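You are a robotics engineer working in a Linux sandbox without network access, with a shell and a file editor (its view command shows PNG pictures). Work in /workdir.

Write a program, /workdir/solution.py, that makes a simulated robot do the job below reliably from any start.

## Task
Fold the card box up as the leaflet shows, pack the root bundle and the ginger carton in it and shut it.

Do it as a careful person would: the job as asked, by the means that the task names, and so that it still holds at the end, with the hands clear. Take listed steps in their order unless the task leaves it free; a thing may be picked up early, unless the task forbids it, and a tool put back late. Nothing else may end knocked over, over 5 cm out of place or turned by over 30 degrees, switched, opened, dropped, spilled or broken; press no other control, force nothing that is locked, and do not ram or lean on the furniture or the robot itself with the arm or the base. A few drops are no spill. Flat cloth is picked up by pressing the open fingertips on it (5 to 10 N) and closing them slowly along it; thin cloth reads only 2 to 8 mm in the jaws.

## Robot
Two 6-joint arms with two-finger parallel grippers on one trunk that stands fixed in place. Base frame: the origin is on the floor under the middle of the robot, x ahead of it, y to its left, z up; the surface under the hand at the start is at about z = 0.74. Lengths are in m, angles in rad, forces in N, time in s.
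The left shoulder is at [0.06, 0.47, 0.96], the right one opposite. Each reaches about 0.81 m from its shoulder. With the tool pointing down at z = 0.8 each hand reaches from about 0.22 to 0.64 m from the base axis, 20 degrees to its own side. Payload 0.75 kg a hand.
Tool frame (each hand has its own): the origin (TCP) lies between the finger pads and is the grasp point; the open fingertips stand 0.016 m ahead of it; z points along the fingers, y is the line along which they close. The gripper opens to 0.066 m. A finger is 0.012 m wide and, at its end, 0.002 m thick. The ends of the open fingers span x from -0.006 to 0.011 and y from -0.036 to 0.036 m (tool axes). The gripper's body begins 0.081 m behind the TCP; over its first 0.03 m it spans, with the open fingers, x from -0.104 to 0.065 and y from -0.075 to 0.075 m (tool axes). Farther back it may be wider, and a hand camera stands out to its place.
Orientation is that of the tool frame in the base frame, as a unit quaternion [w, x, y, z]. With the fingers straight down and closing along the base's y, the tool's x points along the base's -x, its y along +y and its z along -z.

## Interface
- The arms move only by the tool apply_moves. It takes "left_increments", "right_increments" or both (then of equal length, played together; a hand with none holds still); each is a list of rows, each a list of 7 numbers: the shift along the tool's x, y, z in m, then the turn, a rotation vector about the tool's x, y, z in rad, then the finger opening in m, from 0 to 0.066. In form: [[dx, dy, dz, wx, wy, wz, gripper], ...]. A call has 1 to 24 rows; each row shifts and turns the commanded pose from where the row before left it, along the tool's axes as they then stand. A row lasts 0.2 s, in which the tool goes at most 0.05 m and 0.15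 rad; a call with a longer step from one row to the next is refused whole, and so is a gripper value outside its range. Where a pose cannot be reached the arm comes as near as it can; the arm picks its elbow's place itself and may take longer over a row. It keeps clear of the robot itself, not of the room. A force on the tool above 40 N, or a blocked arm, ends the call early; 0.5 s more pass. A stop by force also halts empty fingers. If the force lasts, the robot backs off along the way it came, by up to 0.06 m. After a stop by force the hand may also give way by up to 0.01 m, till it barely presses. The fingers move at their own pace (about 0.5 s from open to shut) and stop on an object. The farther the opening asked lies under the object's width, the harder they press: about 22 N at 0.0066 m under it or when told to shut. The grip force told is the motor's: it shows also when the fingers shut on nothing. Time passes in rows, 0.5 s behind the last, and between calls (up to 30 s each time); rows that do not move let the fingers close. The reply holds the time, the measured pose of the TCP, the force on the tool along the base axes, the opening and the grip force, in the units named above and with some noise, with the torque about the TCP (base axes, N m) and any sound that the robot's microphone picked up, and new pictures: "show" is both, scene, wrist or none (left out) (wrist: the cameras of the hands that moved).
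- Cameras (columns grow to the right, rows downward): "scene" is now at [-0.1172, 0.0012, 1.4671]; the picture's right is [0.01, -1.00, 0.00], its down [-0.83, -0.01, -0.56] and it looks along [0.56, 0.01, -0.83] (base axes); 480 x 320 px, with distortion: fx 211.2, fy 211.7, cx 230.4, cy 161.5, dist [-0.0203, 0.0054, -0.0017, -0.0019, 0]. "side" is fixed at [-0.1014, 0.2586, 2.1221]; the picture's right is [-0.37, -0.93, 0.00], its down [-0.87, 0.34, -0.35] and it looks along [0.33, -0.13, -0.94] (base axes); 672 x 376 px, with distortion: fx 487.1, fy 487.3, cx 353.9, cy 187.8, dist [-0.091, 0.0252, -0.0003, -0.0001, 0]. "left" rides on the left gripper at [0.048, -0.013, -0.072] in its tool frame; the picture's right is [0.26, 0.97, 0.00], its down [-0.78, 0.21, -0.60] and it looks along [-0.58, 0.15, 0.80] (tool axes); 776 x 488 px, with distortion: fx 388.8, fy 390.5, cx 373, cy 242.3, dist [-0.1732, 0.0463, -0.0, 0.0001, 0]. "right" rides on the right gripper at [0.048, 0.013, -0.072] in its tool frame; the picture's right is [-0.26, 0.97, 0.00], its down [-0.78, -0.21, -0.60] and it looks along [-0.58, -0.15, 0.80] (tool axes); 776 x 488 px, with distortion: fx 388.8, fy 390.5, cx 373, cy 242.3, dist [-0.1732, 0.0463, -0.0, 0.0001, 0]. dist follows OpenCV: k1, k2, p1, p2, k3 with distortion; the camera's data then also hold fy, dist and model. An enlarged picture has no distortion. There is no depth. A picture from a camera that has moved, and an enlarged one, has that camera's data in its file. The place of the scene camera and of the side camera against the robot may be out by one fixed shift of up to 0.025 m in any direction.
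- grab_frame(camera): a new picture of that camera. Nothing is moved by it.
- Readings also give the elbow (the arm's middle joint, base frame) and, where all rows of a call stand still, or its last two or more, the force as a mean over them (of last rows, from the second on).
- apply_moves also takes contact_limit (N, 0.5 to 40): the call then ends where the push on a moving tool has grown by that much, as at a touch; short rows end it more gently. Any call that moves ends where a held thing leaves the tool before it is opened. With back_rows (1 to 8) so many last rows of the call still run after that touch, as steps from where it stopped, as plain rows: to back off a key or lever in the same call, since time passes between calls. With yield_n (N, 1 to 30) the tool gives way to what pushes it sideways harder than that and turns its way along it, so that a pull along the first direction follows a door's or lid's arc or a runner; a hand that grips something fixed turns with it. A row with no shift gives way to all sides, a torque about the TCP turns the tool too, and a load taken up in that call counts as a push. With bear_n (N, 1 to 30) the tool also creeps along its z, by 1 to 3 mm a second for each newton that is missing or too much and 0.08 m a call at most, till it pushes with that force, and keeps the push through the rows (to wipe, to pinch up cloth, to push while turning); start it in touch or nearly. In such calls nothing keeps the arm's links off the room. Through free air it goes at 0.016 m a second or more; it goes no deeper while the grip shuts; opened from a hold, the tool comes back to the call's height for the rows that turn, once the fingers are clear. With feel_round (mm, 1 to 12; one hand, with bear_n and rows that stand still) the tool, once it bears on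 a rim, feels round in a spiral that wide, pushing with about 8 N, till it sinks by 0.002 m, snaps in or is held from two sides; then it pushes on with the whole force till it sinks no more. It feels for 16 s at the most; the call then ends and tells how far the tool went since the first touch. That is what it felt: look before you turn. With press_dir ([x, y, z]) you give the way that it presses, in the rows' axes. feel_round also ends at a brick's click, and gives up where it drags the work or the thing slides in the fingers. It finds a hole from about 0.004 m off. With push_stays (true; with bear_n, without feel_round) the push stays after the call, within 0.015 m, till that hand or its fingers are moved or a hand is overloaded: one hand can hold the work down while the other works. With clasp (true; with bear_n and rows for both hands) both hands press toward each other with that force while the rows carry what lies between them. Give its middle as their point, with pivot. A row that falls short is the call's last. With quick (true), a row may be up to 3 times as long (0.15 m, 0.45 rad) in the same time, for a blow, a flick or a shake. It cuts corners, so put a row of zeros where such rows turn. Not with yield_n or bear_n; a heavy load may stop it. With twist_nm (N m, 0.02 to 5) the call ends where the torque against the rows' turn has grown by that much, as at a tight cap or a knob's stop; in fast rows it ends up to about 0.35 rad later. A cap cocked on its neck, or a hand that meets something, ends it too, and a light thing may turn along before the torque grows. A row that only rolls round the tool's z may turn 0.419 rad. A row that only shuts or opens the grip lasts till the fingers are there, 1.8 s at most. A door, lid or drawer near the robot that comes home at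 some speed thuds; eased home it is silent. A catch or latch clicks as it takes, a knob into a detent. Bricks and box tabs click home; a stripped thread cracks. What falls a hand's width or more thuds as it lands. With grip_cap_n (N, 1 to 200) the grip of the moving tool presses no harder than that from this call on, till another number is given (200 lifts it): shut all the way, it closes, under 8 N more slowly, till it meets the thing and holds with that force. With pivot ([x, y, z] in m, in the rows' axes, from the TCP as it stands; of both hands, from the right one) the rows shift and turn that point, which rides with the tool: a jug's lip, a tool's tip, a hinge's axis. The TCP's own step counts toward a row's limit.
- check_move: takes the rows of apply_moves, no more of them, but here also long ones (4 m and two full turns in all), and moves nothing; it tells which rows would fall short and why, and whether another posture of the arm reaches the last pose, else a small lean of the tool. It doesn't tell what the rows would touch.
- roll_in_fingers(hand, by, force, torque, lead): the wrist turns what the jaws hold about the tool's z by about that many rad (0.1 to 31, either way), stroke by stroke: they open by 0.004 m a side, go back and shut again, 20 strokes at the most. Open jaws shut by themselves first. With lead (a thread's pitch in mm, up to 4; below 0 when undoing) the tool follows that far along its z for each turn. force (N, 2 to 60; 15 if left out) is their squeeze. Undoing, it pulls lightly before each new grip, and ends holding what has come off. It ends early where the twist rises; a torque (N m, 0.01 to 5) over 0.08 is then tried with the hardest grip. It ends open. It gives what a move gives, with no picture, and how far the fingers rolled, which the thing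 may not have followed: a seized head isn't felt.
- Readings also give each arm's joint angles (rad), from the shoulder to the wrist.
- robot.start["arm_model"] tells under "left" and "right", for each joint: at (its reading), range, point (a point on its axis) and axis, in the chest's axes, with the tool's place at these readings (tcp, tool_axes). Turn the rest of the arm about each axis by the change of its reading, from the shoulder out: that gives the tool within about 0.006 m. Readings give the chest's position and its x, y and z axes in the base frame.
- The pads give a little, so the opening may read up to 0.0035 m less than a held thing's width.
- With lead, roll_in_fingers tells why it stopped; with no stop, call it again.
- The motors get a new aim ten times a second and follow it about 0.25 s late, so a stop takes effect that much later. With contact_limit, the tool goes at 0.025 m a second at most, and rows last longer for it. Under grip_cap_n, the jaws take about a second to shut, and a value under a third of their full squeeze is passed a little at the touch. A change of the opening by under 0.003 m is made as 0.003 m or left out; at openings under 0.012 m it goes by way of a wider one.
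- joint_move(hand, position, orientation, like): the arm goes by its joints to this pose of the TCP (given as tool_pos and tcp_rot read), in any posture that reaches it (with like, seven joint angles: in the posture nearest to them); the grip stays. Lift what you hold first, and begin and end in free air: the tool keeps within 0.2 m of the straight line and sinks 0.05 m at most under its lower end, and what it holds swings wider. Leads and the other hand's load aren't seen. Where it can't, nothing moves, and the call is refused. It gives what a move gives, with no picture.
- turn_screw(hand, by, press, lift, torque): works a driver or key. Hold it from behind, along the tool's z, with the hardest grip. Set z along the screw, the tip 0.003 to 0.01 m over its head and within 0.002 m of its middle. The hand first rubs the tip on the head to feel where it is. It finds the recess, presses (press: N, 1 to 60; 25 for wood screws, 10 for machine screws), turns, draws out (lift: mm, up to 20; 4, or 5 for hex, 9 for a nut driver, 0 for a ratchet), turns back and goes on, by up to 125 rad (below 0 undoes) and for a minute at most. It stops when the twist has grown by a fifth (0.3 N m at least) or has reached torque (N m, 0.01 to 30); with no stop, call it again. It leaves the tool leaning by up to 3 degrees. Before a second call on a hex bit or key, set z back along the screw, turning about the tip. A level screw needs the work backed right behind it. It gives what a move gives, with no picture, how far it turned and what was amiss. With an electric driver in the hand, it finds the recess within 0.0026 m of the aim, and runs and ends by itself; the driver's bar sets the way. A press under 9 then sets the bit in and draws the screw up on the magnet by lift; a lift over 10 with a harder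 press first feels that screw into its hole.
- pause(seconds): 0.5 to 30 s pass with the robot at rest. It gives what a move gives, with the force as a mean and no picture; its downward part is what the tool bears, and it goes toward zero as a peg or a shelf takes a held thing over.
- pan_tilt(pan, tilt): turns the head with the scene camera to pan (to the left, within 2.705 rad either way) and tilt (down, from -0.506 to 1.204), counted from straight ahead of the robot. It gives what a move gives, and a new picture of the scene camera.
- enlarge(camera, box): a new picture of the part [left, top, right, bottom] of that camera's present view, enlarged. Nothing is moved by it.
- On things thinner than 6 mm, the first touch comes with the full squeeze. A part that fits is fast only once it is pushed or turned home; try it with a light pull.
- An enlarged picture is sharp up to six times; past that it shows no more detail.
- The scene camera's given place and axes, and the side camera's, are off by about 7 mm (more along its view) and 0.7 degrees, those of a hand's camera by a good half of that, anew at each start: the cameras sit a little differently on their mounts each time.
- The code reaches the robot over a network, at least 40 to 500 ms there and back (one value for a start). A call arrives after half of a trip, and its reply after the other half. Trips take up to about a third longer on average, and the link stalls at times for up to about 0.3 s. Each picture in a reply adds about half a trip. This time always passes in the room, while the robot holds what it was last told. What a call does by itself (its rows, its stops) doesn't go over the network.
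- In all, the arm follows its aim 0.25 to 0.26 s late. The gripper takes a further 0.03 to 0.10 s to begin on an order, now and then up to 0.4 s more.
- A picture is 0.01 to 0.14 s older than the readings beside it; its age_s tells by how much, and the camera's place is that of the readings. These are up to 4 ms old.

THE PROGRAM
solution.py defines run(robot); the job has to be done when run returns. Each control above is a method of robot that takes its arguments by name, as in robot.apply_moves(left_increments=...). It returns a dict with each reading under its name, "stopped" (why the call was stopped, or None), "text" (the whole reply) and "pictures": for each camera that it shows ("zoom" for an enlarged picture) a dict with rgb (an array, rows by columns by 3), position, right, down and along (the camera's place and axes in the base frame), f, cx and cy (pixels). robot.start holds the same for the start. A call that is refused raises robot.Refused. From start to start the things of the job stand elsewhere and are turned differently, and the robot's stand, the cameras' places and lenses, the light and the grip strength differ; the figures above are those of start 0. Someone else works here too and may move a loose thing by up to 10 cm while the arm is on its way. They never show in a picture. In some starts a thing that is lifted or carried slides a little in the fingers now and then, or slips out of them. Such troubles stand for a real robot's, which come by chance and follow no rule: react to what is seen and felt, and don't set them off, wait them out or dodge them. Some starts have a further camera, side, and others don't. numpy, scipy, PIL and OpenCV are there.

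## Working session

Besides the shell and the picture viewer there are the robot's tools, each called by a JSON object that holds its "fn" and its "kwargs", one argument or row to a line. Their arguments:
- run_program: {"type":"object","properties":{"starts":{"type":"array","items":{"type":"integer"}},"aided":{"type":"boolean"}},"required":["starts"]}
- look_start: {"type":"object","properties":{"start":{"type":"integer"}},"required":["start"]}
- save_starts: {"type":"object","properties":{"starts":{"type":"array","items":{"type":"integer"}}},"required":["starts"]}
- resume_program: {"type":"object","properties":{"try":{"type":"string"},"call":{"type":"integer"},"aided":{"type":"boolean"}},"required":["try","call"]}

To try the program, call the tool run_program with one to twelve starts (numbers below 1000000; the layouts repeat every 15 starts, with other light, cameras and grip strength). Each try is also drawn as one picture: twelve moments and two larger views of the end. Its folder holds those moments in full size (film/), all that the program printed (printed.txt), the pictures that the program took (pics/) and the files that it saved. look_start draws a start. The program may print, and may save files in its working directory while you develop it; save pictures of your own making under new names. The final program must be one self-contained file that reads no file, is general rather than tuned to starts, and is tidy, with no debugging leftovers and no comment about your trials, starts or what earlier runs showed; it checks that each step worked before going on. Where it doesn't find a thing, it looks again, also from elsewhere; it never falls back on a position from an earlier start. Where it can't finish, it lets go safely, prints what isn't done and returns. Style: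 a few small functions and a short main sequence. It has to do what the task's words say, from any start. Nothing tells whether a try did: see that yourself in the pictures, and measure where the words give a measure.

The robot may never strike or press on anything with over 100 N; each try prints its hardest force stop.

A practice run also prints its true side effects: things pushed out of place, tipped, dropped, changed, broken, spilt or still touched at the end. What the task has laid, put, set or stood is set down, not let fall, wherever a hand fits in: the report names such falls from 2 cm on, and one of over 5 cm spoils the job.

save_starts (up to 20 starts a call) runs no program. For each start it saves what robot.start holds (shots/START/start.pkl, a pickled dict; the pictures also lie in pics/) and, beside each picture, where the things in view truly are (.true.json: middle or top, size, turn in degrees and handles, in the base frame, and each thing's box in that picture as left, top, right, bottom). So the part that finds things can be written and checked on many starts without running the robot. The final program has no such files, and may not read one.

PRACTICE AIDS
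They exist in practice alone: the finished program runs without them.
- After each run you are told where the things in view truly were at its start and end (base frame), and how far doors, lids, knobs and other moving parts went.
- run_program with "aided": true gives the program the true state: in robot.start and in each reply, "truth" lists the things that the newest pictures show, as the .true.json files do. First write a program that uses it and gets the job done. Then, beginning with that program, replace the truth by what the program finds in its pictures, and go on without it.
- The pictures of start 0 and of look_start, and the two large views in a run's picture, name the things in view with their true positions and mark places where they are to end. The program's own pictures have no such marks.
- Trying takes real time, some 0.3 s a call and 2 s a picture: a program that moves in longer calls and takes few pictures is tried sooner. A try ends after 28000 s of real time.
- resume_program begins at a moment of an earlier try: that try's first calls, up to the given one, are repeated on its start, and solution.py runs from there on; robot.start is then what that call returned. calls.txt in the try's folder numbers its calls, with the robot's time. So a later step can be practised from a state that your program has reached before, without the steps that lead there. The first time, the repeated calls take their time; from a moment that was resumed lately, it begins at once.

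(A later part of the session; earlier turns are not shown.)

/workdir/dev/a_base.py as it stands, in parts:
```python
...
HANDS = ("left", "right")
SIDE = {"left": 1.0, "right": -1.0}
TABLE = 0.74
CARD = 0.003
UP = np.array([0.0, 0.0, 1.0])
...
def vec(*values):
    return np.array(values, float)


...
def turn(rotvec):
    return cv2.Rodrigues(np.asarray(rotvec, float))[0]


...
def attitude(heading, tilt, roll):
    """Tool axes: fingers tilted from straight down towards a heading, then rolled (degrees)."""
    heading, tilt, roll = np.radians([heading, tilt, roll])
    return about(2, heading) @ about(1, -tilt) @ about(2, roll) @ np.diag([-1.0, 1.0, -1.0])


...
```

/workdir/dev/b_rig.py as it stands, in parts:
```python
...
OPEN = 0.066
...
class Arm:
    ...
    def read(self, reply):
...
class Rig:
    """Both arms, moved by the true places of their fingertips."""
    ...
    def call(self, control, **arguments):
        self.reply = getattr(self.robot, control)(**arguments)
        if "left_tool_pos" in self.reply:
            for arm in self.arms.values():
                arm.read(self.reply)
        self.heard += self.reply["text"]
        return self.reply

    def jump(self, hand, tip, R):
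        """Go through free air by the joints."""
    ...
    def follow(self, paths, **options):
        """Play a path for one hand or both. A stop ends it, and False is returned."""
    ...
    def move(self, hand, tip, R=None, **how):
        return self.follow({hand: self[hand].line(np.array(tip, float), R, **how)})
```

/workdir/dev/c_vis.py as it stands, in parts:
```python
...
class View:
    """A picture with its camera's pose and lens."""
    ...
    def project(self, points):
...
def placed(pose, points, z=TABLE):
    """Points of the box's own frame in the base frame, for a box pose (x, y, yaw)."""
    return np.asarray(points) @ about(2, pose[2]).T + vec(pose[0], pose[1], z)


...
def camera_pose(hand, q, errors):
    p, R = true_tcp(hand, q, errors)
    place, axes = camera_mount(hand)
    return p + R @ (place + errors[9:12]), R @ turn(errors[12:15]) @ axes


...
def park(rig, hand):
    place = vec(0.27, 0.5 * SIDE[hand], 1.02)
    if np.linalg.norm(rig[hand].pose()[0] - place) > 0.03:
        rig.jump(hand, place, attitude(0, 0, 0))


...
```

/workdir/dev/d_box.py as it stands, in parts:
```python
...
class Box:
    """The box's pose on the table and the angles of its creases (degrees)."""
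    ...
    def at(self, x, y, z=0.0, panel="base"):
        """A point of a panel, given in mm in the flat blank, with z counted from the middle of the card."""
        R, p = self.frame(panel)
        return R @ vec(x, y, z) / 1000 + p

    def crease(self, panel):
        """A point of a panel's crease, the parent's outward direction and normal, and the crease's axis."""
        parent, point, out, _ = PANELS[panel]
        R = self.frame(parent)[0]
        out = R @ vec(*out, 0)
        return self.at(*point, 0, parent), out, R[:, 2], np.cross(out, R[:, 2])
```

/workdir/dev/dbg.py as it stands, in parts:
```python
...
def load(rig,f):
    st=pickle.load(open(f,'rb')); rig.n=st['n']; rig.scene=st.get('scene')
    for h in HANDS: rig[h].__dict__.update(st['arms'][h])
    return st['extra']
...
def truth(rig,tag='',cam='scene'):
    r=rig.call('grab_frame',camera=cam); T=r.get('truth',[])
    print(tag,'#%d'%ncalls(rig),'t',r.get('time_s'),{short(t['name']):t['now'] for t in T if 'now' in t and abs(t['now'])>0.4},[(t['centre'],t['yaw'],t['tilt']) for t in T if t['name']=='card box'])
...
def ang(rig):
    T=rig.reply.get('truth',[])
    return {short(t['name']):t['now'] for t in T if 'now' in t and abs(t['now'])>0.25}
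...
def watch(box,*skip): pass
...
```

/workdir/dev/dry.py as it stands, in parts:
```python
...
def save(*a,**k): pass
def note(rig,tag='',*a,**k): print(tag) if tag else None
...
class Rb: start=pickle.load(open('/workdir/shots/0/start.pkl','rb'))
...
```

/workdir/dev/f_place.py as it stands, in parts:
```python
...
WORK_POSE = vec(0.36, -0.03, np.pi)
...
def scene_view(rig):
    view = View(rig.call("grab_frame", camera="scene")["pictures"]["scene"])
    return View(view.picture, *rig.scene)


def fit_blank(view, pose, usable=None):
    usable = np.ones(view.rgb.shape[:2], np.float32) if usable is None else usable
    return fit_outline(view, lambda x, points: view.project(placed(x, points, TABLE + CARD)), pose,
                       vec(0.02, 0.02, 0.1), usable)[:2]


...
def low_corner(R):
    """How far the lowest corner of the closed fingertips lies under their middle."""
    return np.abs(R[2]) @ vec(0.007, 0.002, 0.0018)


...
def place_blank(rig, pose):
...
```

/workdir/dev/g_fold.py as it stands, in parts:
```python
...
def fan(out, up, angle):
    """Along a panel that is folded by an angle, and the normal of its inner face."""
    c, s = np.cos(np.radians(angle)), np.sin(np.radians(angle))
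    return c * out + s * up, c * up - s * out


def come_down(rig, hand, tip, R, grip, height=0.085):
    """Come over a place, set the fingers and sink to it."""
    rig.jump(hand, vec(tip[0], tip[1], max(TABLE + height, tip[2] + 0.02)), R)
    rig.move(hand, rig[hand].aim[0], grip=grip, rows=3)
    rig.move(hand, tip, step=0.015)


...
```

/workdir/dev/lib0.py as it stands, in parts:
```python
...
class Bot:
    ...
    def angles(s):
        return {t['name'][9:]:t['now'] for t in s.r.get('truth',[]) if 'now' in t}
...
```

```bash
cd /workdir/dev; cat g_fold.py dbg.py dry.py e9.py e10.py e11.py b.sh p.sh mont.py
```

```text
# ---------------------------------------------------------------- folding moves

FINGER_SPLAY = 8.0          # degrees by which a finger's inner face leans out


def toward(hand):
    """The heading in which a hand points across the table, from its own side."""
    return -90.0 * SIDE[hand]


def other(hand):
    return HANDS[1 - HANDS.index(hand)]


def bearing(direction):
    return np.degrees(np.arctan2(direction[1], direction[0]))


def fan(out, up, angle):
    """Along a panel that is folded by an angle, and the normal of its inner face."""
    c, s = np.cos(np.radians(angle)), np.sin(np.radians(angle))
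    return c * out + s * up, c * up - s * out


def come_down(rig, hand, tip, R, grip, height=0.085):
    """Come over a place, set the fingers and sink to it."""
    rig.jump(hand, vec(tip[0], tip[1], max(TABLE + height, tip[2] + 0.02)), R)
    rig.move(hand, rig[hand].aim[0], grip=grip, rows=3)
    rig.move(hand, tip, step=0.015)


def go_up(rig, hand, height=0.085):
    tip = rig[hand].aim[0]
    rig.move(hand, vec(tip[0], tip[1], max(tip[2], TABLE + height)), step=0.015)


def press_on(rig, hand, point, R, force=10):
    """Hold the card down with the closed fingertips."""
    point = point + UP * low_corner(R)
    come_down(rig, hand, point + UP * 0.005, R, 0.0)
    rig.move(hand, point, push=-UP * force, rows=3)


def pinch_up(rig, hand, box, panel, along, width, R, angle=45):
    """Raise a flat flap: one finger stands on its neighbour, the other nips its edge, and the hand leans over."""
    point, out, up, axis = box.crease(panel)
    point = point + axis * along
    inner = point + out * (width - 0.0625) + up * 0.0025

    def pose(lean, opening):
        tilt = turn(axis * np.radians(lean))
        return inner + tilt @ out * opening / 2, tilt @ R

    def nip(angle):
        reach = point + fan(out, up, angle)[0] * width - inner - up * 0.0005
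        return np.degrees(np.arctan2(reach @ up, reach @ out)), np.linalg.norm(reach)

    tip, tilted = pose(-3, OPEN)
    come_down(rig, hand, tip + up * 0.006, tilted, OPEN)
    rig.move(hand, tip, push=-up * 12, rows=4)
    rig.follow({hand: [(*pose(-3, 0.063), 0.0, -up * 12)] * 4}, grip_cap_n=8)
    note(rig, "nipped", hand, box)
    rig.follow({hand: [(*pose(*nip(a)), 0.0, -up * 12) for a in np.arange(3, angle + 1, 3)]})
    note(rig, "raised", hand, box)
    rig.follow({hand: [(*pose(nip(angle)[0], OPEN), OPEN, -up * 6)] * 4}, grip_cap_n=200)
    tip = rig[hand].aim[0] + up * 0.012 + out * 0.005
    rig.move(hand, tip, R, rows=2)


def sweep_over(rig, hand, box, panel, along, width, R, angle, seconds, start=17):
    """Fold a raised flap over with the inner face of the outer finger, and keep it there for a while."""
    point, out, up, axis = box.crease(panel)
    point = point + axis * along

    def pose(angle, force):
        radial, normal = fan(out, up, angle)
        tip = point + radial * width - normal * CARD / 2 - 0.009 * fan(out, up, max(angle, 90 - FINGER_SPLAY))[0]
        return tip - out * OPEN / 2, R, OPEN, force * fan(out, up, max(angle, 45))[1]

    first = pose(start, 0)[0]
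    rig.move(hand, first + out * 0.008 + up * 0.02, R, grip=OPEN)
    rig.move(hand, first + out * 0.008, step=0.01)
    rig.move(hand, first, step=0.004)
    rig.follow({hand: [pose(a, 3) for a in np.linspace(start, angle, int((angle - start) / 6) + 1)]})
    note(rig, "over", hand, box)
    wait(rig, seconds)
    note(rig, "held", hand, box)
    rig.follow({hand: [pose(a, 0) for a in np.linspace(angle, 70, 8)[1:]]})
    go_up(rig, hand)
    note(rig, "free")


def wait(rig, seconds):
    while seconds > 0:
        rig.call("pause", seconds=float(np.clip(seconds, 0.5, 30)))
        seconds -= 30


def fold_ear(rig, hand, box, ear, R, seconds):
    """Carry an ear round with one finger, while the other backs the side wall, and squeeze the two together."""
    s, end = (1 if ear[-1] == "+" else -1), (1 if ear.startswith("back") else -1)
    point = box.at(s * 76.6, end * 73.2, 35)
    out, inward = box.frame("base")[0][:, 1] * end, box.frame("base")[0][:, 0] * -s

    def pose(angle):
        radial, normal = fan(out, inward, angle)
        flank = 0.0095 * abs(normal @ out) + 0.0075 * max(normal @ inward, 0)
        finger = point + radial * 0.038 - normal * (CARD / 2 + flank)
        opening = np.clip((finger - point) @ inward + 0.003, 0, OPEN) if angle > 90 else 0.045
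        return finger - inward * opening / 2, R, opening, np.zeros(3)

    first = pose(-22)
    come_down(rig, hand, first[0], R, first[2])
    for a, b in ((-22, 45), (45, 90), (90, 135), (135, 172)):
        rig.follow({hand: [pose(t) for t in np.linspace(a, b, 7)[1:]]})
        note(rig, "ear %d" % b, hand, box)
    rig.follow({hand: [(point - out * 0.038 + inward * 0.002, R, 0.0, np.zeros(3))] * 4})
    note(rig, "squeezed", hand, box)
    wait(rig, seconds)
    rig.follow({hand: [pose(t) for t in np.linspace(165, 105, 7)]})
    go_up(rig, hand)
    note(rig, "free")


import pickle, os
np.set_printoptions(precision=4, suppress=True, linewidth=170)
def ncalls(rig): return getattr(rig,'n',0)
_call=Rig.call
def _counted(self,control,**a):
    r=_call(self,control,**a); self.n=ncalls(self)+1
    for l in r['text'].split('\n'):
        if not l.startswith(('left','right','time_s','chest','head','stops so far','stopped')) and 'f, cx and cy' not in l and l.strip() not in ('','taken'): print('   TEXT',self.n,l[:260])
    return r
Rig.call=_counted
def save(rig,name,**extra):
    st=dict(arms={h:a.__dict__ for h,a in rig.arms.items()},extra=extra,n=ncalls(rig),scene=getattr(rig,'scene',None))
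    pickle.dump(st,open(name+'.pkl','wb')); print('CHECKPOINT',name,'call',ncalls(rig))
def load(rig,f):
    st=pickle.load(open(f,'rb')); rig.n=st['n']; rig.scene=st.get('scene')
    for h in HANDS: rig[h].__dict__.update(st['arms'][h])
    return st['extra']
def show(rig,h,tag=''):
    a=rig[h]; p,R=a.pose()
    print(tag,h[0],'#%d'%ncalls(rig),'aim',np.round(a.aim[0]*1000,1),'err',np.round((p-a.aim[0])*1000,1),'rot',np.round(np.degrees(rotvec(R@a.aim[1].T)),1),'F',a.force,'w',a.width)
def short(n): return ''.join(w[0] for w in n[9:].split()) if n[9:]!='lid' else 'lid'
def truth(rig,tag='',cam='scene'):
    r=rig.call('grab_frame',camera=cam); T=r.get('truth',[])
    print(tag,'#%d'%ncalls(rig),'t',r.get('time_s'),{short(t['name']):t['now'] for t in T if 'now' in t and abs(t['now'])>0.4},[(t['centre'],t['yaw'],t['tilt']) for t in T if t['name']=='card box'])
def snap(rig,P,half=40,cam='scene'):
    if not hasattr(rig,'cams'): rig.cams={}
    if cam not in rig.cams: rig.cams[cam]=View(rig.call('grab_frame',camera=cam)['pictures'][cam])
    u,v=rig.cams[cam].project(np.array(P))
    return rig.call('enlarge',camera=cam,box=[float(u-half),float(v-half/1.5),float(u+half),float(v+half/1.5)])['pictures']['zoom']
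def ang(rig):
    T=rig.reply.get('truth',[])
    return {short(t['name']):t['now'] for t in T if 'now' in t and abs(t['now'])>0.25}
def showb(rig,h,pose,tag='',off=(0,0,0)):
    a=rig[h]; p,R=a.pose(); p=p+R@np.array(off); q=a.aim[0]+a.aim[1]@np.array(off)
    loc=lambda p: np.round(about(2,-pose[2])@(p-vec(pose[0],pose[1],TABLE))*1000,1)
    print(tag,h[0],'#%d'%ncalls(rig),'aim',loc(q),'at',loc(p),'F',np.round(about(2,-pose[2])@a.force),'w',a.width,ang(rig))

def boxpose(rig):
    T=rig.call('grab_frame',camera='scene').get('truth',[])
    d={t['name']:t for t in T}
    return [(t['centre'],t['yaw']) for t in T if t['name']=='card box']
def watch(box,*skip): pass
def note(rig,tag='',h=None,box=None):
    s=''
    if h:
        a=rig[h]; e=(a.pose()[0]-a.aim[0])*1000; B=about(2,-box.pose[2])
        s='%s err %s F %s w %.1f'%(h[0],np.round(B@e,1),np.round(B@a.force),a.width*1000)
    print(tag,'#%d'%ncalls(rig),s,ang(rig))
def look(rig,cam='side'): rig.call('grab_frame',camera=cam)
# offline dry run: python3 dry.py eN  -> reach / clearance report
import sys,glob,pickle
for f in sorted(glob.glob('/workdir/dev/[a-h]_*.py'))+['/workdir/dev/dbg.py']: exec(compile(open(f).read(),f,'exec'))
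from scipy.spatial import cKDTree
def boxpts(x,y,d,st=6):
    g=np.stack(np.meshgrid(*[np.linspace(a,b,int((b-a)/st)+2) for a,b in (x,y,d)],indexing='ij'),-1)
    m=np.zeros(g.shape[:3],bool); m[[0,-1]]=m[:,[0,-1]]=m[:,:,[0,-1]]=True
    return g[m]
PARTS=dict(rail=boxpts((-22,22),(-75,75),(88,120)),cam=boxpts((30,72),(-34,34),(82,127)),brk=boxpts((-112,-25),(-30,30),(108,160)),body=boxpts((-30,30),(-35,35),(97,230)))
def cloud(h,q,e,w):
    p,R=true_tcp(h,q,e); tip=p+R[:,2]*TIP; out={}
    for s in (1,-1):
        out['f%+d'%s]=np.array([(x,s*y,d) for d in np.arange(0,89,4) for y in np.linspace(w*500+d*.14,w*500+2+d*.424,4) for x in np.linspace(-1,1,5)*min(6+d*.344,30)])
    out.update(PARTS); out={k:(v*[1,1,-1]/1000)@R.T+tip for k,v in out.items()}
    el,wr=chain(h,q+e[:6])[:2]; a=unit(wr-el); u=unit(np.cross(a,UP)); v=np.cross(a,u)
    out['fore']=np.array([el+(wr-el)*t+0.035*(np.cos(k)*u+np.sin(k)*v) for t in np.linspace(0,1.05,20) for k in np.arange(0,6.28,.5)])
    return out
def panelpts(n):
    P=np.float32(PANELS[n][3]); lo,hi=P.min(0),P.max(0)
    return np.array([(x,y,0) for x in np.linspace(lo[0],hi[0],int((hi[0]-lo[0])/3)+2) for y in np.linspace(lo[1],hi[1],int((hi[1]-lo[1])/3)+2) if cv2.pointPolygonTest(P,(x,y),True)>-0.1])/1000
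PP={n:panelpts(n) for n in PANELS}
DRY=dict(box=None,tag='',verbose=True)
def clearance(rig):
    C={h:cloud(h,rig[h].q,rig[h].errors,rig[h].width) for h in HANDS}; r={}
    A=[(k,v) for k,v in C['right'].items()]; lab=np.concatenate([[k]*len(v) for k,v in A]); T=cKDTree(np.vstack([v for k,v in A]))
    for k,v in C['left'].items():
        d,i=T.query(v,distance_upper_bound=0.04); j=d.argmin()
        if d[j]<0.02: r['L%s-R%s'%(k,lab[i[j]])]=d[j]
    b=DRY['box']; BP={}
    if b is not None:
        for n in PANELS:
            R,p=b.frame(n); v=PP[n]@R.T+p
            if v[:,2].max()>TABLE+0.008: BP[n]=cKDTree(v)
    for h in HANDS:
        for k,v in C[h].items():
            if k[0]!='f' or k=='fore':
                if v[:,2].min()-TABLE<0.012: r[h[0]+k+'-table']=v[:,2].min()-TABLE
            d=np.maximum(v[:,0]-0.176,v[:,2]-0.833).min()
            if d<0.015: r[h[0]+k+'-slab']=d
            d=np.maximum(0.52-v[:,0],np.maximum(0.16-v[:,1],v[:,2]-1.01)).min()
            if d<0.01: r[h[0]+k+'-leaf']=d
            for n,T in BP.items():
                d=T.query(v,distance_upper_bound=0.02)[0].min()-0.0015
                if d<(0.002 if k[:2] in('f+','f-') else 0.008) and not (n in DRY.get('skip',()) and k[:2] in('f+','f-')): r[h[0]+k+'-'+n]=d
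        q=rig[h].q; m=np.minimum(q-JOINT_RANGE[:,0],JOINT_RANGE[:,1]-q)
        if m.min()<0.12: r[h[0]+'q%d'%(m.argmin()+1)]=m.min()/10
        sp=np.linalg.norm(chain(h,q)[1]-shoulder(h))
        if sp>0.585: r[h[0]+'span']=0.6039-sp
        if abs(q[4])<0.25: r[h[0]+'q5sing']=abs(q[4])/10
    return r
def report(kind,rs):
    m={}
    for r in rs:
        for k,v in r.items(): m[k]=min(m.get(k,1),v)
    if m and DRY['verbose']: print('   %s %s:'%(kind,sys._getframe(2).f_code.co_name+'<'+sys._getframe(3).f_code.co_name),' '.join('%s=%.0f'%(k,v*1000) for k,v in m.items()))
def _jump(self,hand,tip,R):
    arm=self[hand]; q=arm.joints(np.array(tip),R)
    if q is None: raise Failed('jump %s %s'%(hand,tip))
    q0=arm.q.copy(); rs=[]
    for t in np.linspace(0,1,10)[1:]: arm.q=q0+(q-q0)*t; rs.append(clearance(self))
    arm.aim=(np.array(tip,float),R); arm.push=np.zeros(3); report('jump '+hand[0],rs)
def _follow(self,paths,**o):
    n=max(map(len,paths.values())); rs=[]
    for i in range(n):
        for h,path in paths.items():
            tip,R,g,push=path[min(i,len(path)-1)]; a=self[h]; q=a.joints(tip,R,a.q)
            if q is None: raise Failed('reach %s %s'%(h,tip))
            if np.abs(q-a.q).max()>0.6: print('   JOINT JUMP',h,np.round(q-a.q,2))
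            a.q=q; a.aim=(tip,R); a.grip=g; a.push=push
            a.width=g if 'grip_cap_n' not in o else a.width
        if i%2==0 or i==n-1: rs.append(clearance(self))
    report('move '+''.join(h[0] for h in paths),rs); return True
Rig.jump=_jump; Rig.follow=_follow
Rig.call=lambda self,c,**a: dict(text='',stopped=None,truth=[])
def truth(*a,**k): pass
def snap(*a,**k): pass
def save(*a,**k): pass
def note(rig,tag='',*a,**k): print(tag) if tag else None
def look(*a,**k): pass
def watch(box,*skip): DRY['box']=box; DRY['skip']=skip
class Rb: start=pickle.load(open('/workdir/shots/0/start.pkl','rb'))
if __name__=='__main__':
    exec(open('/workdir/dev/%s.py'%sys.argv[1]).read()); run(Rb())
def run(robot):
    rig=Rig(robot)
    for h in HANDS: park(rig,h)
    view=View(rig.call('grab_frame',camera='scene')['pictures']['scene'])
    pose=calibrate(rig,find_blank(view)[0]); print(pose); truth(rig)
    save(rig,'cal',pose=pose)
    pose=place_blank(rig,pose); truth(rig)
    save(rig,'placed',pose=pose)
def run(robot):
    rig=Rig(robot); box=Box(load(rig,'/workdir/runs/016_start8/placed.pkl')['pose']); watch(box)
    L,R=HANDS; yaw=np.degrees(box.pose[2])-180
    truth(rig)
    RW=attitude(yaw+90,0,0)
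    for s,side in ((1,'side+'),(-1,'side-')):
        pinch_up(rig,R,box,side,-s*0.04,0.048,RW); go_up(rig,R); note(rig,'rest')
    press_on(rig,L,box.at(0,-62,1.5),attitude(yaw-90,46,0)); note(rig,'hold',L,box)
    for s,side,t in ((-1,'side-',30),(1,'side+',60)):
        watch(box,side)
        sweep_over(rig,R,box,side,-s*0.045,0.048,attitude(yaw+90,14,0),140,t,19); box.angles[side]=88
    look(rig); look(rig,R); truth(rig)
    save(rig,'sides',pose=box.pose)
def run(robot):
    rig=Rig(robot); box=Box(load(rig,'/workdir/runs/016_start8/placed.pkl')['pose']); watch(box)
    L,R=HANDS; yaw=np.degrees(box.pose[2])-180
    truth(rig); hand=R
    for panel,along,width,lam,push,cap,l0,ff,stages in (('side-',0.04,0.048,0,10,10,-2.3,0,(10,39)),('wing-',0,0.0403,0,10,16,-2.3,6,(39,)),('wing+',0,0.0403,0,10,10,-2.3,0,(10,39)),('side+',-0.03,0.048,0,10,16,-2.3,6,(39,))):
        RW=attitude(yaw+90,lam,0)
        point, out, up, axis = box.crease(panel)
        point = point + axis * along
        inner = point + out * (width - 0.0625) + up * 0.0015
        def pose(lean, opening):
            tilt = turn(axis * np.radians(lean))
            return inner + tilt @ (out * opening / 2+up*low_corner(RW)), tilt @ RW
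        def nip(angle):
            reach = point + fan(out, up, angle)[0] * width - inner - fan(out, up, angle)[1] * 0.0015
            return np.degrees(np.arctan2(reach @ up, reach @ out)), np.linalg.norm(reach)
        def rep(tag):
            p,Rr=rig[hand].pose(); y=Rr[:,1]*np.sign(Rr[:,1]@out); w=rig[hand].width; p=p-up*low_corner(RW)
            loc=lambda p: np.round([(p-point)@out*1000,(p-point)@axis*1000,(p[2]-TABLE)*1000],1)
            print(tag,'in',loc(p-y*w/2),'out',loc(p+y*w/2),'Fz',rig[hand].force[2],'g',rig.reply[hand+'_gripper_force'],ang(rig).get({'side-':'ls','wing-':'llw','wing+':'rlw','side+':'rs'}[panel]))
        tip, tilted = pose(l0, OPEN)
        come_down(rig, hand, tip + up * 0.006, tilted, OPEN); print(panel)
        for top in stages:
            rig.move(hand, tip, tilted, push=-up * push, rows=4); 
            rig.follow({hand: [(*pose(l0, 0.063), 0.048, -up * push-out*ff*t) for t in (0,.3,.6,1,1)]}, grip_cap_n=cap); rep('nip')
            for part in np.array_split(np.linspace(0,top,top//3+1)[1:],1 if top<12 else 4):
                rig.follow({hand: [(*pose(*nip(a)), nip(a)[1]-0.014, -up * push-out*ff) for a in part]}); rep(part[-1])
                if rig.reply[hand+'_gripper_force']<2: break
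            if top<12: wait(rig,25)
            rig.follow({hand: [(*pose(nip(top)[0], OPEN), OPEN, -up * 3)] * 4}); rep('rel')
        rig.move(hand, rig[hand].aim[0] + up * 0.012 + out * 0.005, RW, rows=2); go_up(rig,R); box.pose=fit_blank(hand_view(rig,R)[0],box.pose)[0]; truth(rig)
#!/bin/bash
cd /workdir; cat dev/[a-h]_*.py dev/dbg.py dev/$1.py > solution.py; python3 -m py_compile solution.py
#!/bin/bash
cat $(ls -d /workdir/runs/* | tail -1)/printed.txt
import sys,glob,cv2,numpy as np
run=glob.glob(f'/workdir/runs/{int(sys.argv[1]):03d}_*')[0]
pat=sys.argv[2] if len(sys.argv)>2 else 'zoom'
cols=int(sys.argv[3]) if len(sys.argv)>3 else 3
w=int(sys.argv[4]) if len(sys.argv)>4 else 480
sl=eval('slice(%s)'%sys.argv[5]) if len(sys.argv)>5 else slice(None)
fs=sorted(f for f in glob.glob(run+'/pics/*.png') if any(p in f.split('/')[-1] for p in pat.split(',')) and not f.split('/')[-1].startswith('000'))[sl]
I=[]
for f in fs:
    im=cv2.imread(f); im=np.clip(255*(im/255.)**0.8,0,255).astype(np.uint8)
    im=cv2.resize(im,(w,int(w/1.6)),interpolation=cv2.INTER_AREA); cv2.putText(im,f.split('/')[-1][:3],(3,16),0,0.55,(0,255,255),2); I.append(im)
while len(I)%cols: I.append(I[0]*0)
cv2.imwrite('/tmp/a.png',np.vstack([np.hstack(I[i:i+cols]) for i in range(0,len(I),cols)]))
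```

View /workdir/start0/pics/000_scene.png

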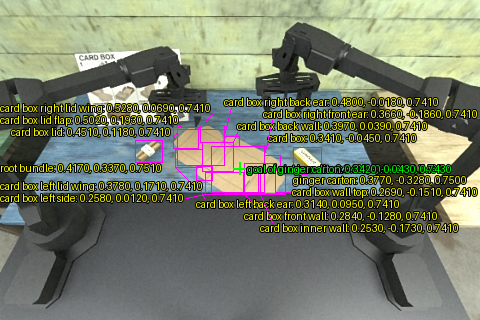

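```bash
cd /workdir/dev; cat >> dbg.py <<'E'
def zoom(rig,h,P,half=65):
    a=rig[h]; pos,ax=camera_pose(h,a.q,a.errors)
    if not hasattr(rig,'hp'): rig.hp={}
    if h not in rig.hp: rig.hp[h]=rig.call('grab_frame',camera=h)['pictures'][h]
    u,v=View(rig.hp[h],pos,ax).project(np.array(P))
    return rig.call('enlarge',camera=h,box=[float(u-half),float(v-half/1.6),float(u+half),float(v+half/1.6)])['pictures']['zoom']
E
sed -i 's/^def look(\*a,\*\*k): pass/def look(*a,**k): pass\ndef zoom(rig,h,P,half=0):\n    pos,ax=camera_pose(h,rig[h].q,rig[h].errors); d=(P-pos)@ax; DRY.setdefault("z",0) or print("cam",pos,"px",d[:2]\/d[2]*390,"dist",d[2]); DRY["z"]=1/' dry.py
cat > e12.py <<'E'
def run(robot):
    rig=Rig(robot); box=Box(load(rig,'/workdir/runs/016_start8/placed.pkl')['pose']); watch(box)
    L,R=HANDS; yaw=np.degrees(box.pose[2])-180
    truth(rig); hand=R
    panel,along,width,push,cap,l0='side+',0.055,0.048,12,8,-2.5
    RW=attitude(yaw+90,0,0)
    point, out, up, axis = box.crease(panel)
    point = point + axis * along
    print(point,out,axis)
    RL=attitude(-82,35,165)
    tipL=vec(0.262,0.185,0.765)
    come_down(rig,L,tipL,RL,OPEN)
    inner = point + out * (width - 0.0625) + up * 0.0015
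    def pose(lean, opening):
        tilt = turn(axis * np.radians(lean))
        return inner + tilt @ (out * opening / 2+up*low_corner(RW)), tilt @ RW
    def nip(angle):
        reach = point + fan(out, up, angle)[0] * width - inner - fan(out, up, angle)[1] * 0.0015
        return np.degrees(np.arctan2(reach @ up, reach @ out)), np.linalg.norm(reach)
    def rep(tag,a=0):
        p,Rr=rig[hand].pose(); y=Rr[:,1]*np.sign(Rr[:,1]@out); w=rig[hand].width; p=p-up*low_corner(RW)
        loc=lambda p: np.round([(p-point)@out*1000,(p-point)@axis*1000,(p[2]-TABLE)*1000],1)
        print(tag,'in',loc(p-y*w/2),'out',loc(p+y*w/2),'F',rig[hand].force,'g',rig.reply.get(hand+'_gripper_force'),ang(rig).get('rs'))
        zoom(rig,L,point+fan(out,up,a)[0]*width,40)
    tip, tilted = pose(l0, OPEN)
    come_down(rig, hand, tip + up * 0.006, tilted, OPEN)
    rig.move(hand, tip, tilted, push=-up * push, rows=4); rep('down')
    rig.follow({hand: [(*pose(l0, 0.063), 0.048, -up * push) for t in (0,.3,.6,1,1)]}, grip_cap_n=cap); rep('nip')
    for a in (3,6,9,12,14,16,18,20,23,26):
        rig.follow({hand: [(*pose(*nip(a)), nip(a)[1]-0.014, -up * push)]}); rep(a,a)
E
python3 dry.py e12 && ./b.sh e12
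```

```text
[0.2846 0.0301 0.7415] [-1.      0.0003  0.    ] [ 0.0003  1.     -0.    ]
   move l move<come_down: lf+1-slab=5 lrail-slab=3
   jump r come_down<run: lf+1-slab=5 lrail-slab=3
   move r move<come_down: lf+1-slab=5 lrail-slab=3
   move r move<come_down: lf+1-slab=5 lrail-slab=3 rf+1-slab=14 rrail-slab=11
   move r move<run: lf+1-slab=5 lrail-slab=3 rf+1-slab=14 rrail-slab=11
down in [-14.4  -0.    3. ] out [51.5 -0.   0.1] F [11.1  0.2  4.8] g 0.0 None
cam [0.2601 0.1979 0.8637] px [ 154.5733 -557.4171] dist 0.11678271092670309
   move r run<<module>: lf+1-slab=5 lrail-slab=3 rrail-slab=12
nip in [-15.9  -0.    3.1] out [50.  -0.   0.2] F [11.1  0.2  4.8] g 0.0 None
   move r run<<module>: lf+1-slab=5 lrail-slab=3
3 in [-7.5  0.   2.9] out [41.   0.   2.6] F [11.1  0.2  4.8] g 0.0 None
   move r run<<module>: lf+1-slab=5 lrail-slab=3
6 in [-7.6 -0.   3.2] out [40.8  0.   4.8] F [11.1  0.2  4.8] g 0.0 None
   move r run<<module>: lf+1-slab=5 lrail-slab=3
9 in [-7.6  0.   3.5] out [40.5  0.   7. ] F [11.1  0.2  4.8] g 0.0 None
   move r run<<module>: lf+1-slab=5 lrail-slab=3
12 in [-7.7  0.   3.8] out [40.1  0.   9.2] F [11.1  0.2  4.8] g 0.0 None
   move r run<<module>: lf+1-slab=5 lrail-slab=3
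14 in [-7.8 -0.   4. ] out [39.8 -0.  10.7] F [11.1  0.2  4.8] g 0.0 None
   move r run<<module>: lf+1-slab=5 lrail-slab=3
16 in [-7.9  0.   4.1] out [39.4  0.  12.1] F [11.1  0.2  4.8] g 0.0 None
   move r run<<module>: lf+1-slab=5 lrail-slab=3
18 in [-8.   0.   4.3] out [38.9  0.  13.5] F [11.1  0.2  4.8] g 0.0 None
   move r run<<module>: lf+1-slab=5 lrail-slab=3
20 in [-8.1 -0.   4.5] out [38.4 -0.  14.9] F [11.1  0.2  4.8] g 0.0 None
   move r run<<module>: lf+1-slab=5 lrail-slab=3
23 in [-8.2  0.   4.7] out [37.5  0.  17. ] F [11.1  0.2  4.8] g 0.0 None
   move r run<<module>: lf+1-slab=5 lrail-slab=3
26 in [-8.4 -0.   5. ] out [36.6 -0.  19. ] F [11.1  0.2  4.8] g 0.0 None
```

```bash
cd /workdir/dev; sed -i 's/RL=attitude(-82,35,165)/RL=attitude(-92,32,0)/; s/tipL=vec(0.262,0.185,0.765)/tipL=vec(0.268,0.16,0.765)/' e12.py; python3 dry.py e12 | head -9 && ./b.sh e12
```

```text
[0.2846 0.0301 0.7415] [-1.      0.0003  0.    ] [ 0.0003  1.     -0.    ]
   jump r come_down<run: Lbrk-Rbrk=1
   move r move<come_down: Lbrk-Rbrk=1
   move r move<come_down: Lbrk-Rbrk=0 rf+1-slab=14 rrail-slab=11
   move r move<run: Lbrk-Rbrk=3 rf+1-slab=14 rrail-slab=11
down in [-14.4  -0.    3. ] out [51.5 -0.   0.1] F [11.1  0.2  4.8] g 0.0 None
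cam [0.2592 0.2449 0.8164] px [-89.0095   1.8064] dist 0.22280014270081716
   move r run<<module>: Lbrk-Rbrk=1 rrail-slab=12
nip in [-15.9  -0.    3.1] out [50.  -0.   0.2] F [11.1  0.2  4.8] g 0.0 None
```

```bash
cd /workdir/dev; sed -i 's/tipL=vec(0.268,0.16,0.765)/tipL=vec(0.262,0.19,0.762)/; s/RL=attitude(-92,32,0)/RL=attitude(-85,34,0)/' e12.py; python3 dry.py e12 | head -9 && ./b.sh e12
```

```text
[0.2846 0.0301 0.7415] [-1.      0.0003  0.    ] [ 0.0003  1.     -0.    ]
   move l move<come_down: lf-1-slab=8 lrail-slab=5
   jump r come_down<run: lf-1-slab=8 lrail-slab=5
   move r move<come_down: lf-1-slab=8 lrail-slab=5
   move r move<come_down: Lbrk-Rbrk=13 lf-1-slab=8 lrail-slab=5 rf+1-slab=14 rrail-slab=11
   move r move<run: Lbrk-Rbrk=15 lf-1-slab=8 lrail-slab=5 rf+1-slab=14 rrail-slab=11
down in [-14.4  -0.    3. ] out [51.5 -0.   0.1] F [11.1  0.2  4.8] g 0.0 None
cam [0.2428 0.2749 0.8104] px [-108.159     7.6795] dist 0.2450536327071363
   move r run<<module>: Lbrk-Rbrk=18 lf-1-slab=8 lrail-slab=5 rrail-slab=12
```

{"fn": "resume_program", "kwargs": {
  "try": "016_start8",
  "call": 54,
  "aided": true
}}

```text
start 8: the program ran to its end; ended at 95 s after 32 calls; force stops 0; side effects: order box is still touched; picture: runs/022_start8/film.png
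truly, at the start (base frame, m): card box middle [0.403, 0.006, 0.741], turned -164.0 degrees; root bundle middle [0.356, 0.323, 0.751], turned -51.0 degrees; card box inside top [0.403, 0.004, 0.743], turned -164.0 degrees; ginger carton middle [0.389, -0.432, 0.75], turned 77.0 degrees; card box right front ear middle [0.278, 0.077, 0.741], turned to -0.0 degrees (shut 90.0, open 0.0); card box right back ear middle [0.334, -0.118, 0.741], turned to 0.0 degrees (shut 90.0, open 0.0); card box right lid wing middle [0.371, -0.21, 0.741], turned to 0.0 degrees (shut 90.0, open 0.0); card box front wall middle [0.375, 0.103, 0.741], turned to -0.0 degrees (shut 90.0, open 0.0); card box wall top middle [0.367, 0.129, 0.741], turned to -0.0 degrees (shut 90.0, open 0.0); card box right side middle [0.306, -0.022, 0.741], turned to -0.0 degrees (shut 90.0, open 0.0); card box inner wall middle [0.36, 0.155, 0.741], turned to 0.0 degrees (shut 90.0, open 0.0); card box lid middle [0.457, -0.183, 0.741], turned to 0.0 degrees (shut 90.0, open 0.0); card box back wall middle [0.431, -0.091, 0.741], turned to -0.0 degrees (shut 90.0, open 0.0); card box lid flap middle [0.483, -0.27, 0.741], turned to 0.0 degrees (shut 90.0, open 0.0); card box left front ear middle [0.471, 0.132, 0.741], turned to -0.0 degrees (shut 90.0, open 0.0); card box left side middle [0.5, 0.034, 0.741], turned to -0.0 degrees (shut 90.0, open 0.0)
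truly, at the end (base frame, m): card box middle [0.362, -0.023, 0.741], turned -180.0 degrees; root bundle middle [0.356, 0.323, 0.751], turned -51.0 degrees; card box inside top [0.362, -0.025, 0.743], turned -180.0 degrees; ginger carton middle [0.389, -0.432, 0.75], turned 77.0 degrees; card box right front ear middle [0.261, 0.079, 0.742], turned to 0.0 degrees (shut 90.0, open 0.0); card box right side middle [0.262, -0.024, 0.741], turned to 0.0 degrees (shut 90.0, open 0.0); card box front wall middle [0.362, 0.078, 0.742], turned to 0.0 degrees (shut 90.0, open 0.0); card box wall top middle [0.362, 0.105, 0.742], turned to -0.0 degrees (shut 90.0, open 0.0); card box inner wall middle [0.362, 0.132, 0.742], turned to -0.0 degrees (shut 90.0, open 0.0); card box right back ear middle [0.262, -0.124, 0.742], turned to 0.0 degrees (shut 90.0, open 0.0); card box back wall middle [0.363, -0.124, 0.742], turned to 0.0 degrees (shut 90.0, open 0.0); card box left front ear middle [0.463, 0.08, 0.742], turned to 0.0 degrees (shut 90.0, open 0.0); card box left side middle [0.463, -0.023, 0.742], turned to 0.1 degrees (shut 90.0, open 0.0); card box left back ear middle [0.463, -0.123, 0.742], turned to 0.0 degrees (shut 90.0, open 0.0); card box right lid wing middle [0.273, -0.223, 0.742], turned to 0.1 degrees (shut 90.0, open 0.0); card box lid middle [0.363, -0.219, 0.742], turned to -0.0 degrees (shut 90.0, open 0.0)
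truly, parts that move: card box right front ear turns from 90 (shut) to 0 (open) degrees: -0 at the start, -0 to -0 on the way, 0 at the end; card box right back ear turns from 90 (shut) to 0 (open) degrees: 0 at the start, 0 to 0 on the way, 0 at the end; card box right lid wing turns from 90 (shut) to 0 (open) degrees: 0 at the start, 0 to 0.1 on the way, 0.1 at the end; card box front wall turns from 90 (shut) to 0 (open) degrees: -0 at the start, -0 to -0 on the way, 0 at the end; card box wall top turns from 90 (shut) to 0 (open) degrees: -0 at the start, -0 to -0 on the way, -0 at the end; card box right side turns from 90 (shut) to 0 (open) degrees: -0 at the start, -0 to 13.3 on the way, 0 at the end; card box inner wall turns from 90 (shut) to 0 (open) degrees: 0 at the start, 0 to 0 on the way, -0 at the end; card box lid turns from 90 (shut) to 0 (open) degrees: 0 at the start, 0 to 0 on the way, -0 at the end
 #55 t None {} [([0.364, -0.024, 0.742], -180.0, 0)]
[0.2846 0.0301 0.7415] [-1.      0.0003  0.    ] [ 0.0003  1.     -0.    ]
down in [-15.7  -2.4   2.9] out [49.7 -2.3  0.2] F [ 5.3  4.2 22.1] g 0.0 None
nip in [-13.4  -1.6   3. ] out [49.7 -1.9  0.4] F [-11.  -27.3  23.6] g 7.4 None
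3 in [-13.4  -1.6   3.1] out [49.5 -1.9  2.4] F [-10.6 -23.6  21. ] g 7.0 2.4
6 in [-13.4  -1.5   3. ] out [49.2 -1.7  4.9] F [-11.6 -22.7  21.2] g 6.4 5.5
9 in [-13.6  -1.8   3.2] out [48.9 -2.   7.4] F [-11.9 -21.5  21.5] g 6.4 8.4
12 in [-13.7  -1.6   3.2] out [48.5 -1.8 10. ] F [-13.3 -23.3  21. ] g 6.2 11.6
14 in [-13.8  -1.3   3. ] out [48.  -1.5 11.4] F [-12.1 -21.5  20. ] g 5.7 13.3
16 in [-13.7  -1.5   3.2] out [47.6 -1.4 13.2] F [ -8.2 -17.9  17.6] g 1.4 6.8
18 in [-13.   -1.5   3.3] out [33.6 -1.3 11.9] F [ -8.4 -18.1  17.1] g 0.1 None
20 in [-12.9  -1.4   3.3] out [33.4 -1.4 13. ] F [ -9.8 -20.1  17.2] g 0.1 None
23 in [-13.1  -1.5   3.5] out [32.8 -1.6 15. ] F [ -8.7 -18.   17.7] g 0.1 None
26 in [-12.8  -1.3   3.4] out [32.3 -1.4 16.8] F [-10.3 -17.8  17.1] g 0.1 None
```

```bash
cd /workdir; python3 dev/mont.py 22 zoom 3 520 0,9
```

```text
(no output)
```

View /tmp/a.png

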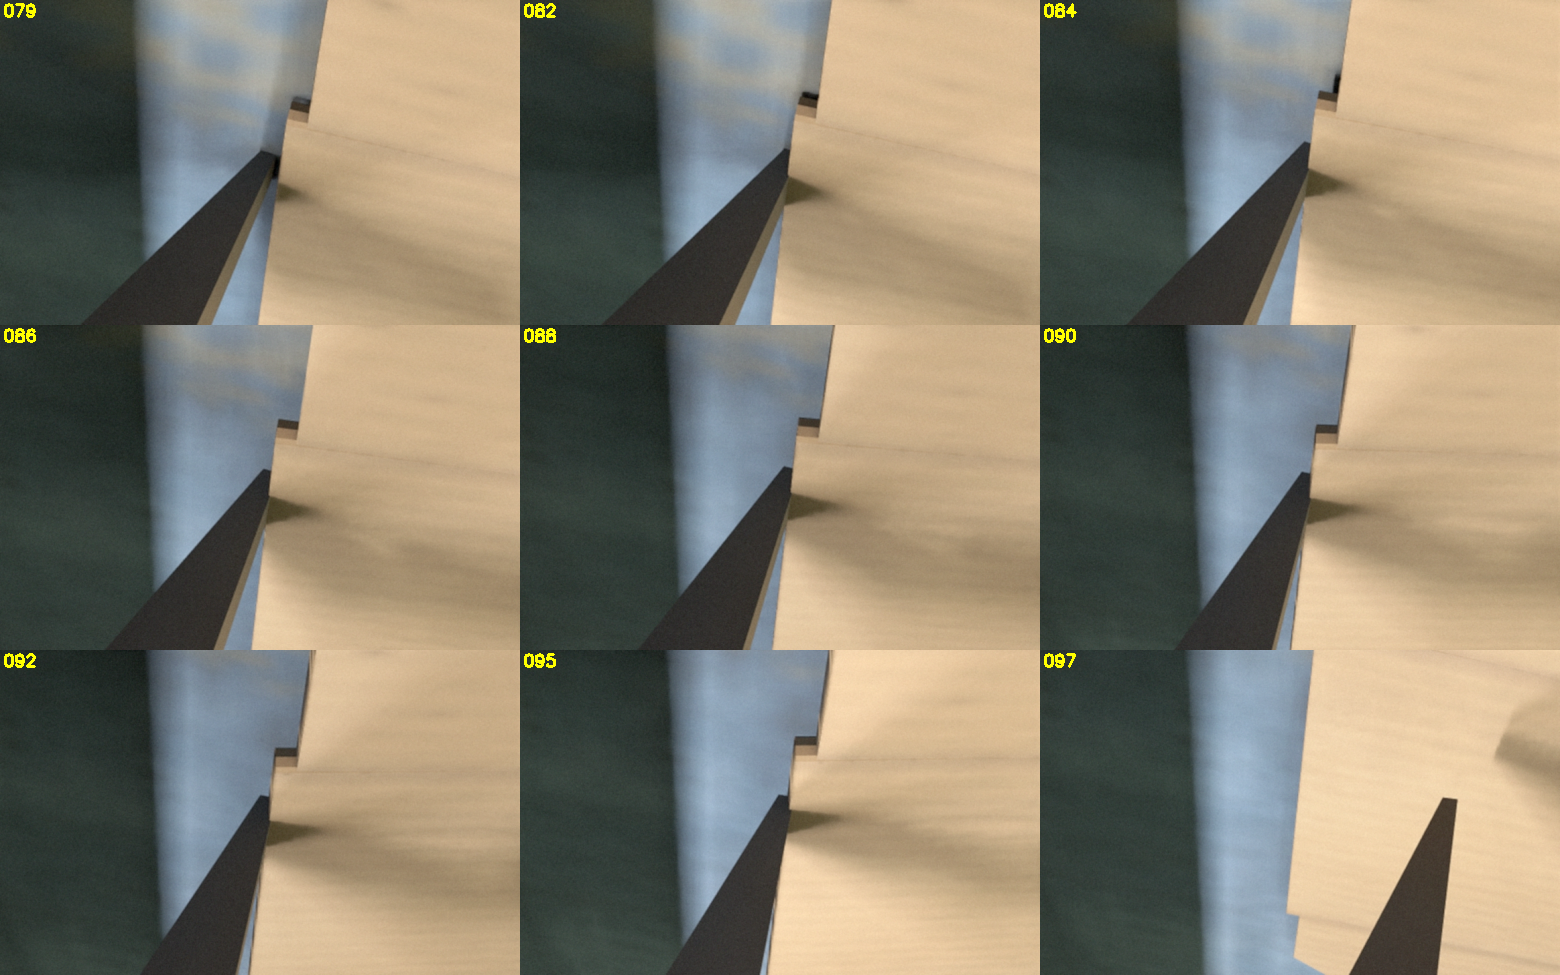

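```bash
cd /workdir/dev; cp g_fold.py old_g_fold.txt
sed -i 's/^WORK_POSE = .*/WORK_POSE = vec(0.36, -0.01, -np.pi \/ 2)/' f_place.py
cat > g_fold.py <<'E'


# ---------------------------------------------------------------- folding moves

HAND_AT = {"+": "right", "-": "left"}
SIGN = {"+": 1, "-": -1}
TIP_BEYOND = 0.0018         # from the point that the arm aims to the very end of a finger


def other(hand):
    return HANDS[1 - HANDS.index(hand)]


def across(box, hand, tilt, roll=0):
    """Tool axes of a hand that points across the box from its own side; with roll 90 its camera faces the lid."""
    return attitude(np.degrees(box.pose[2]) + 90 - 90 * SIDE[hand], tilt, roll * SIDE[hand])


def fan(out, up, angle):
    """Along a panel that is folded by an angle, and the normal of its inner face."""
    c, s = np.cos(np.radians(angle)), np.sin(np.radians(angle))
    return c * out + s * up, c * up - s * out


def by_finger(end, R, way, opening):
    """The aim that puts the end of one finger at a point; that finger lies this way from the other."""
    return end - R[:, 2] * TIP_BEYOND - R[:, 1] * np.sign(R[:, 1] @ way) * opening / 2


def come_down(rig, hand, tip, R, grip, height=0.09):
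    """Come over a place, set the fingers and sink to it."""
    rig.jump(hand, vec(tip[0], tip[1], max(TABLE + height, tip[2] + 0.02)), R)
    if abs(rig[hand].width - grip) > 0.002:
        rig.move(hand, rig[hand].aim[0], grip=grip, rows=2)
    rig.move(hand, tip, grip=grip, step=0.015)


def go_up(rig, hand, height=0.09):
    tip = rig[hand].aim[0]
    rig.move(hand, vec(tip[0], tip[1], max(tip[2], TABLE + height)), step=0.015)


def wait(rig, seconds):
    while seconds > 0:
        rig.call("pause", seconds=float(np.clip(seconds, 0.5, 30)))
        seconds -= 30


def press_on(rig, hand, point, R, force=12):
    """Hold the card down with the closed fingertips."""
    point = point + UP * low_corner(R)
    come_down(rig, hand, point + UP * 0.005, R, 0.0)
    rig.move(hand, point, push=-UP * force, rows=3)


def nip_up(rig, hand, box, panel, along, width, R, stages=((12, 12), (18, 8), (26, 0)), cap=10):
    """Open a gap under a flat flap: one finger stands on its neighbour, the other nips its edge and lifts it."""
    point, out, up, axis = box.crease(panel)
    point = point + axis * along
    inner = point + out * (width - 0.0625) + up * CARD / 2

    def pose(angle, opening=None):
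        reach = point + fan(out, up, angle)[0] * width - fan(out, up, angle)[1] * CARD / 2 - inner
        tilt = turn(axis * np.arctan2(reach @ up, reach @ out))
        return inner + tilt @ (out * (opening or np.linalg.norm(reach)) / 2 + up * low_corner(R)), tilt @ R

    tip, tilted = pose(0.4, OPEN)
    come_down(rig, hand, tip + up * 0.006, tilted, OPEN)
    rig.move(hand, tip, push=-up * 12, rows=4)
    rig.follow({hand: [(*pose(0.4), 0.046, -up * 12)] * 4}, grip_cap_n=cap)
    note(rig, "nipped", hand, box)
    angle = 0
    for goal, seconds in stages:
        rig.follow({hand: [(*pose(a), 0.046, -up * 12) for a in np.arange(angle + 2, goal + 1, 2)]})
        note(rig, "raised", hand, box)
        if rig[hand].width < 0.055:
            break
        angle = goal
        wait(rig, seconds)
    rig.follow({hand: [(*pose(angle, OPEN), OPEN, -up * 3)] * 3}, grip_cap_n=200)
    rig.move(hand, rig[hand].aim[0] + up * 0.02 + out * 0.005, R)
    go_up(rig, hand)
    note(rig, "free")
    return angle


def scoop_over(rig, hand, box, panel, along, width, R, angle, seconds):
    """Slide the lower finger under a flap, fold the flap over and keep it there for a while."""
    point, out, up, axis = box.crease(panel)
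    point = point + axis * along

    def pose(angle, radius, force):
        radial, normal = fan(out, up, angle)
        end = point + radial * radius - normal * (CARD / 2 + 0.002 * (angle > 130))
        end[2] = max(end[2], TABLE + 0.002 * abs(R[2, 1]))
        return by_finger(end, R, -up, OPEN), R, OPEN, force

    come_down(rig, hand, pose(0, width + 0.01, 0)[0] + up * 0.005, R, OPEN)
    rig.follow({hand: [pose(0, width + r, -up * 4 - out * f) for r, f in
                       ((0.01, 0), (0.008, 0), (0.004, 0), (0, 1), (-0.004, 3), (-0.008, 4))]})
    note(rig, "under", hand, box)
    path = [pose(a, width - min(0.008 + a / 5000, 0.014), fan(out, up, max(a, 40))[1] * (3 + a / 40))
            for a in np.linspace(0, angle, int(angle / 6) + 1)[1:]]
    for part in np.array_split(np.arange(len(path)), 4):
        rig.follow({hand: [path[i] for i in part]})
        note(rig, "sweep", hand, box)
    wait(rig, seconds)
    note(rig, "held", hand, box)
    rig.follow({hand: [pose(a, width - 0.012, np.zeros(3)) for a in np.linspace(angle, 60, 9)[1:]]})
    go_up(rig, hand, 0.11)
    note(rig, "free")
E
cat > e13.py <<'E'
def run(robot):
    rig=Rig(robot); pose=load(rig,'/workdir/runs/016_start8/cal.pkl')['pose']
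    pose=place_blank(rig,pose); truth(rig)
    save(rig,'placed',pose=pose)
    sides(rig,Box(pose))
def sides(rig,box):
    watch(box)
    for s in '+-':
        h=HAND_AT[s]; nip_up(rig,h,box,'side'+s,SIGN[s]*0.045,0.048,across(box,h,0,90)); park(rig,h)
    box.pose=fit_blank(scene_view(rig),box.pose)[0]; print(box.pose); truth(rig)
    save(rig,'nipped',pose=box.pose)
    for s in '+-':
        h=HAND_AT[s]; watch(box,'side'+s)
        press_on(rig,other(h),box.at(-SIGN[s]*5,0,1.5),across(box,other(h),32,90))
        scoop_over(rig,h,box,'side'+s,0,0.048,across(box,h,50,90),143,30); box.angles['side'+s]=88
        go_up(rig,other(h),0.11); park(rig,h)
    park(rig,'right'); truth(rig)
    save(rig,'sides',pose=box.pose)
E
cat > /tmp/d.py <<'E'
import sys; sys.argv=['x']; __name__='x'
exec(open('/workdir/dev/dry.py').read()); exec(open('/workdir/dev/e13.py').read())
rig=Rig(Rb()); fit_blank=lambda v,p:(p,0); scene_view=lambda r:0
for h in HANDS: park(rig,h)
sides(rig,Box(WORK_POSE))
E
python3 /tmp/d.py; ./b.sh e13
```

```text
nipped
raised
free
nipped
raised
free
[ 0.36   -0.01   -1.5708]
   jump l come_down<press_on: lbrk-leaf=0
under
sweep
sweep
sweep
   move r scoop_over<sides: Lrail-Rf+1=17
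sweep
held
   move r scoop_over<sides: Lrail-Rf+1=17
free
   jump r come_down<press_on: Lf+1-Rf+1=0 Lf-1-Rf+1=0 Lrail-Rrail=0 Lcam-Rf+1=9 Lbody-Rrail=16
   move r move<come_down: Lf+1-Rf+1=11 Lf-1-Rrail=6 Lrail-Rrail=0 Lcam-Rrail=13 Lbody-Rrail=16
   move r move<come_down: Lf+1-Rf+1=13 Lf-1-Rrail=0 Lrail-Rrail=3 Lcam-Rrail=13 Lf+1-Rrail=4
   move r move<press_on: Lf+1-Rrail=1 Lf-1-Rrail=0 rcam-side+=6 rcam-front ear+=8
   jump l come_down<scoop_over: Lf+1-Rrail=15 Lf-1-Rrail=7 rcam-side+=6 rcam-front ear+=8
   move l move<come_down: rcam-side+=6 rcam-front ear+=8
   move l move<come_down: rcam-side+=6 rcam-front ear+=8
   move l scoop_over<sides: rcam-side+=6 rcam-front ear+=8
under
   move l scoop_over<sides: rcam-side+=6 rcam-front ear+=8
sweep
   move l scoop_over<sides: rcam-side+=6 rcam-front ear+=8
sweep
   move l scoop_over<sides: rcam-side+=6 rcam-front ear+=8
sweep
   move l scoop_over<sides: rcam-side+=6 rcam-front ear+=8 Lf-1-Rrail=17
sweep
held
   move l scoop_over<sides: Lf-1-Rrail=17 rcam-side+=6 rcam-front ear+=8
   move l move<go_up: rcam-side+=6 rcam-front ear+=8
free
```

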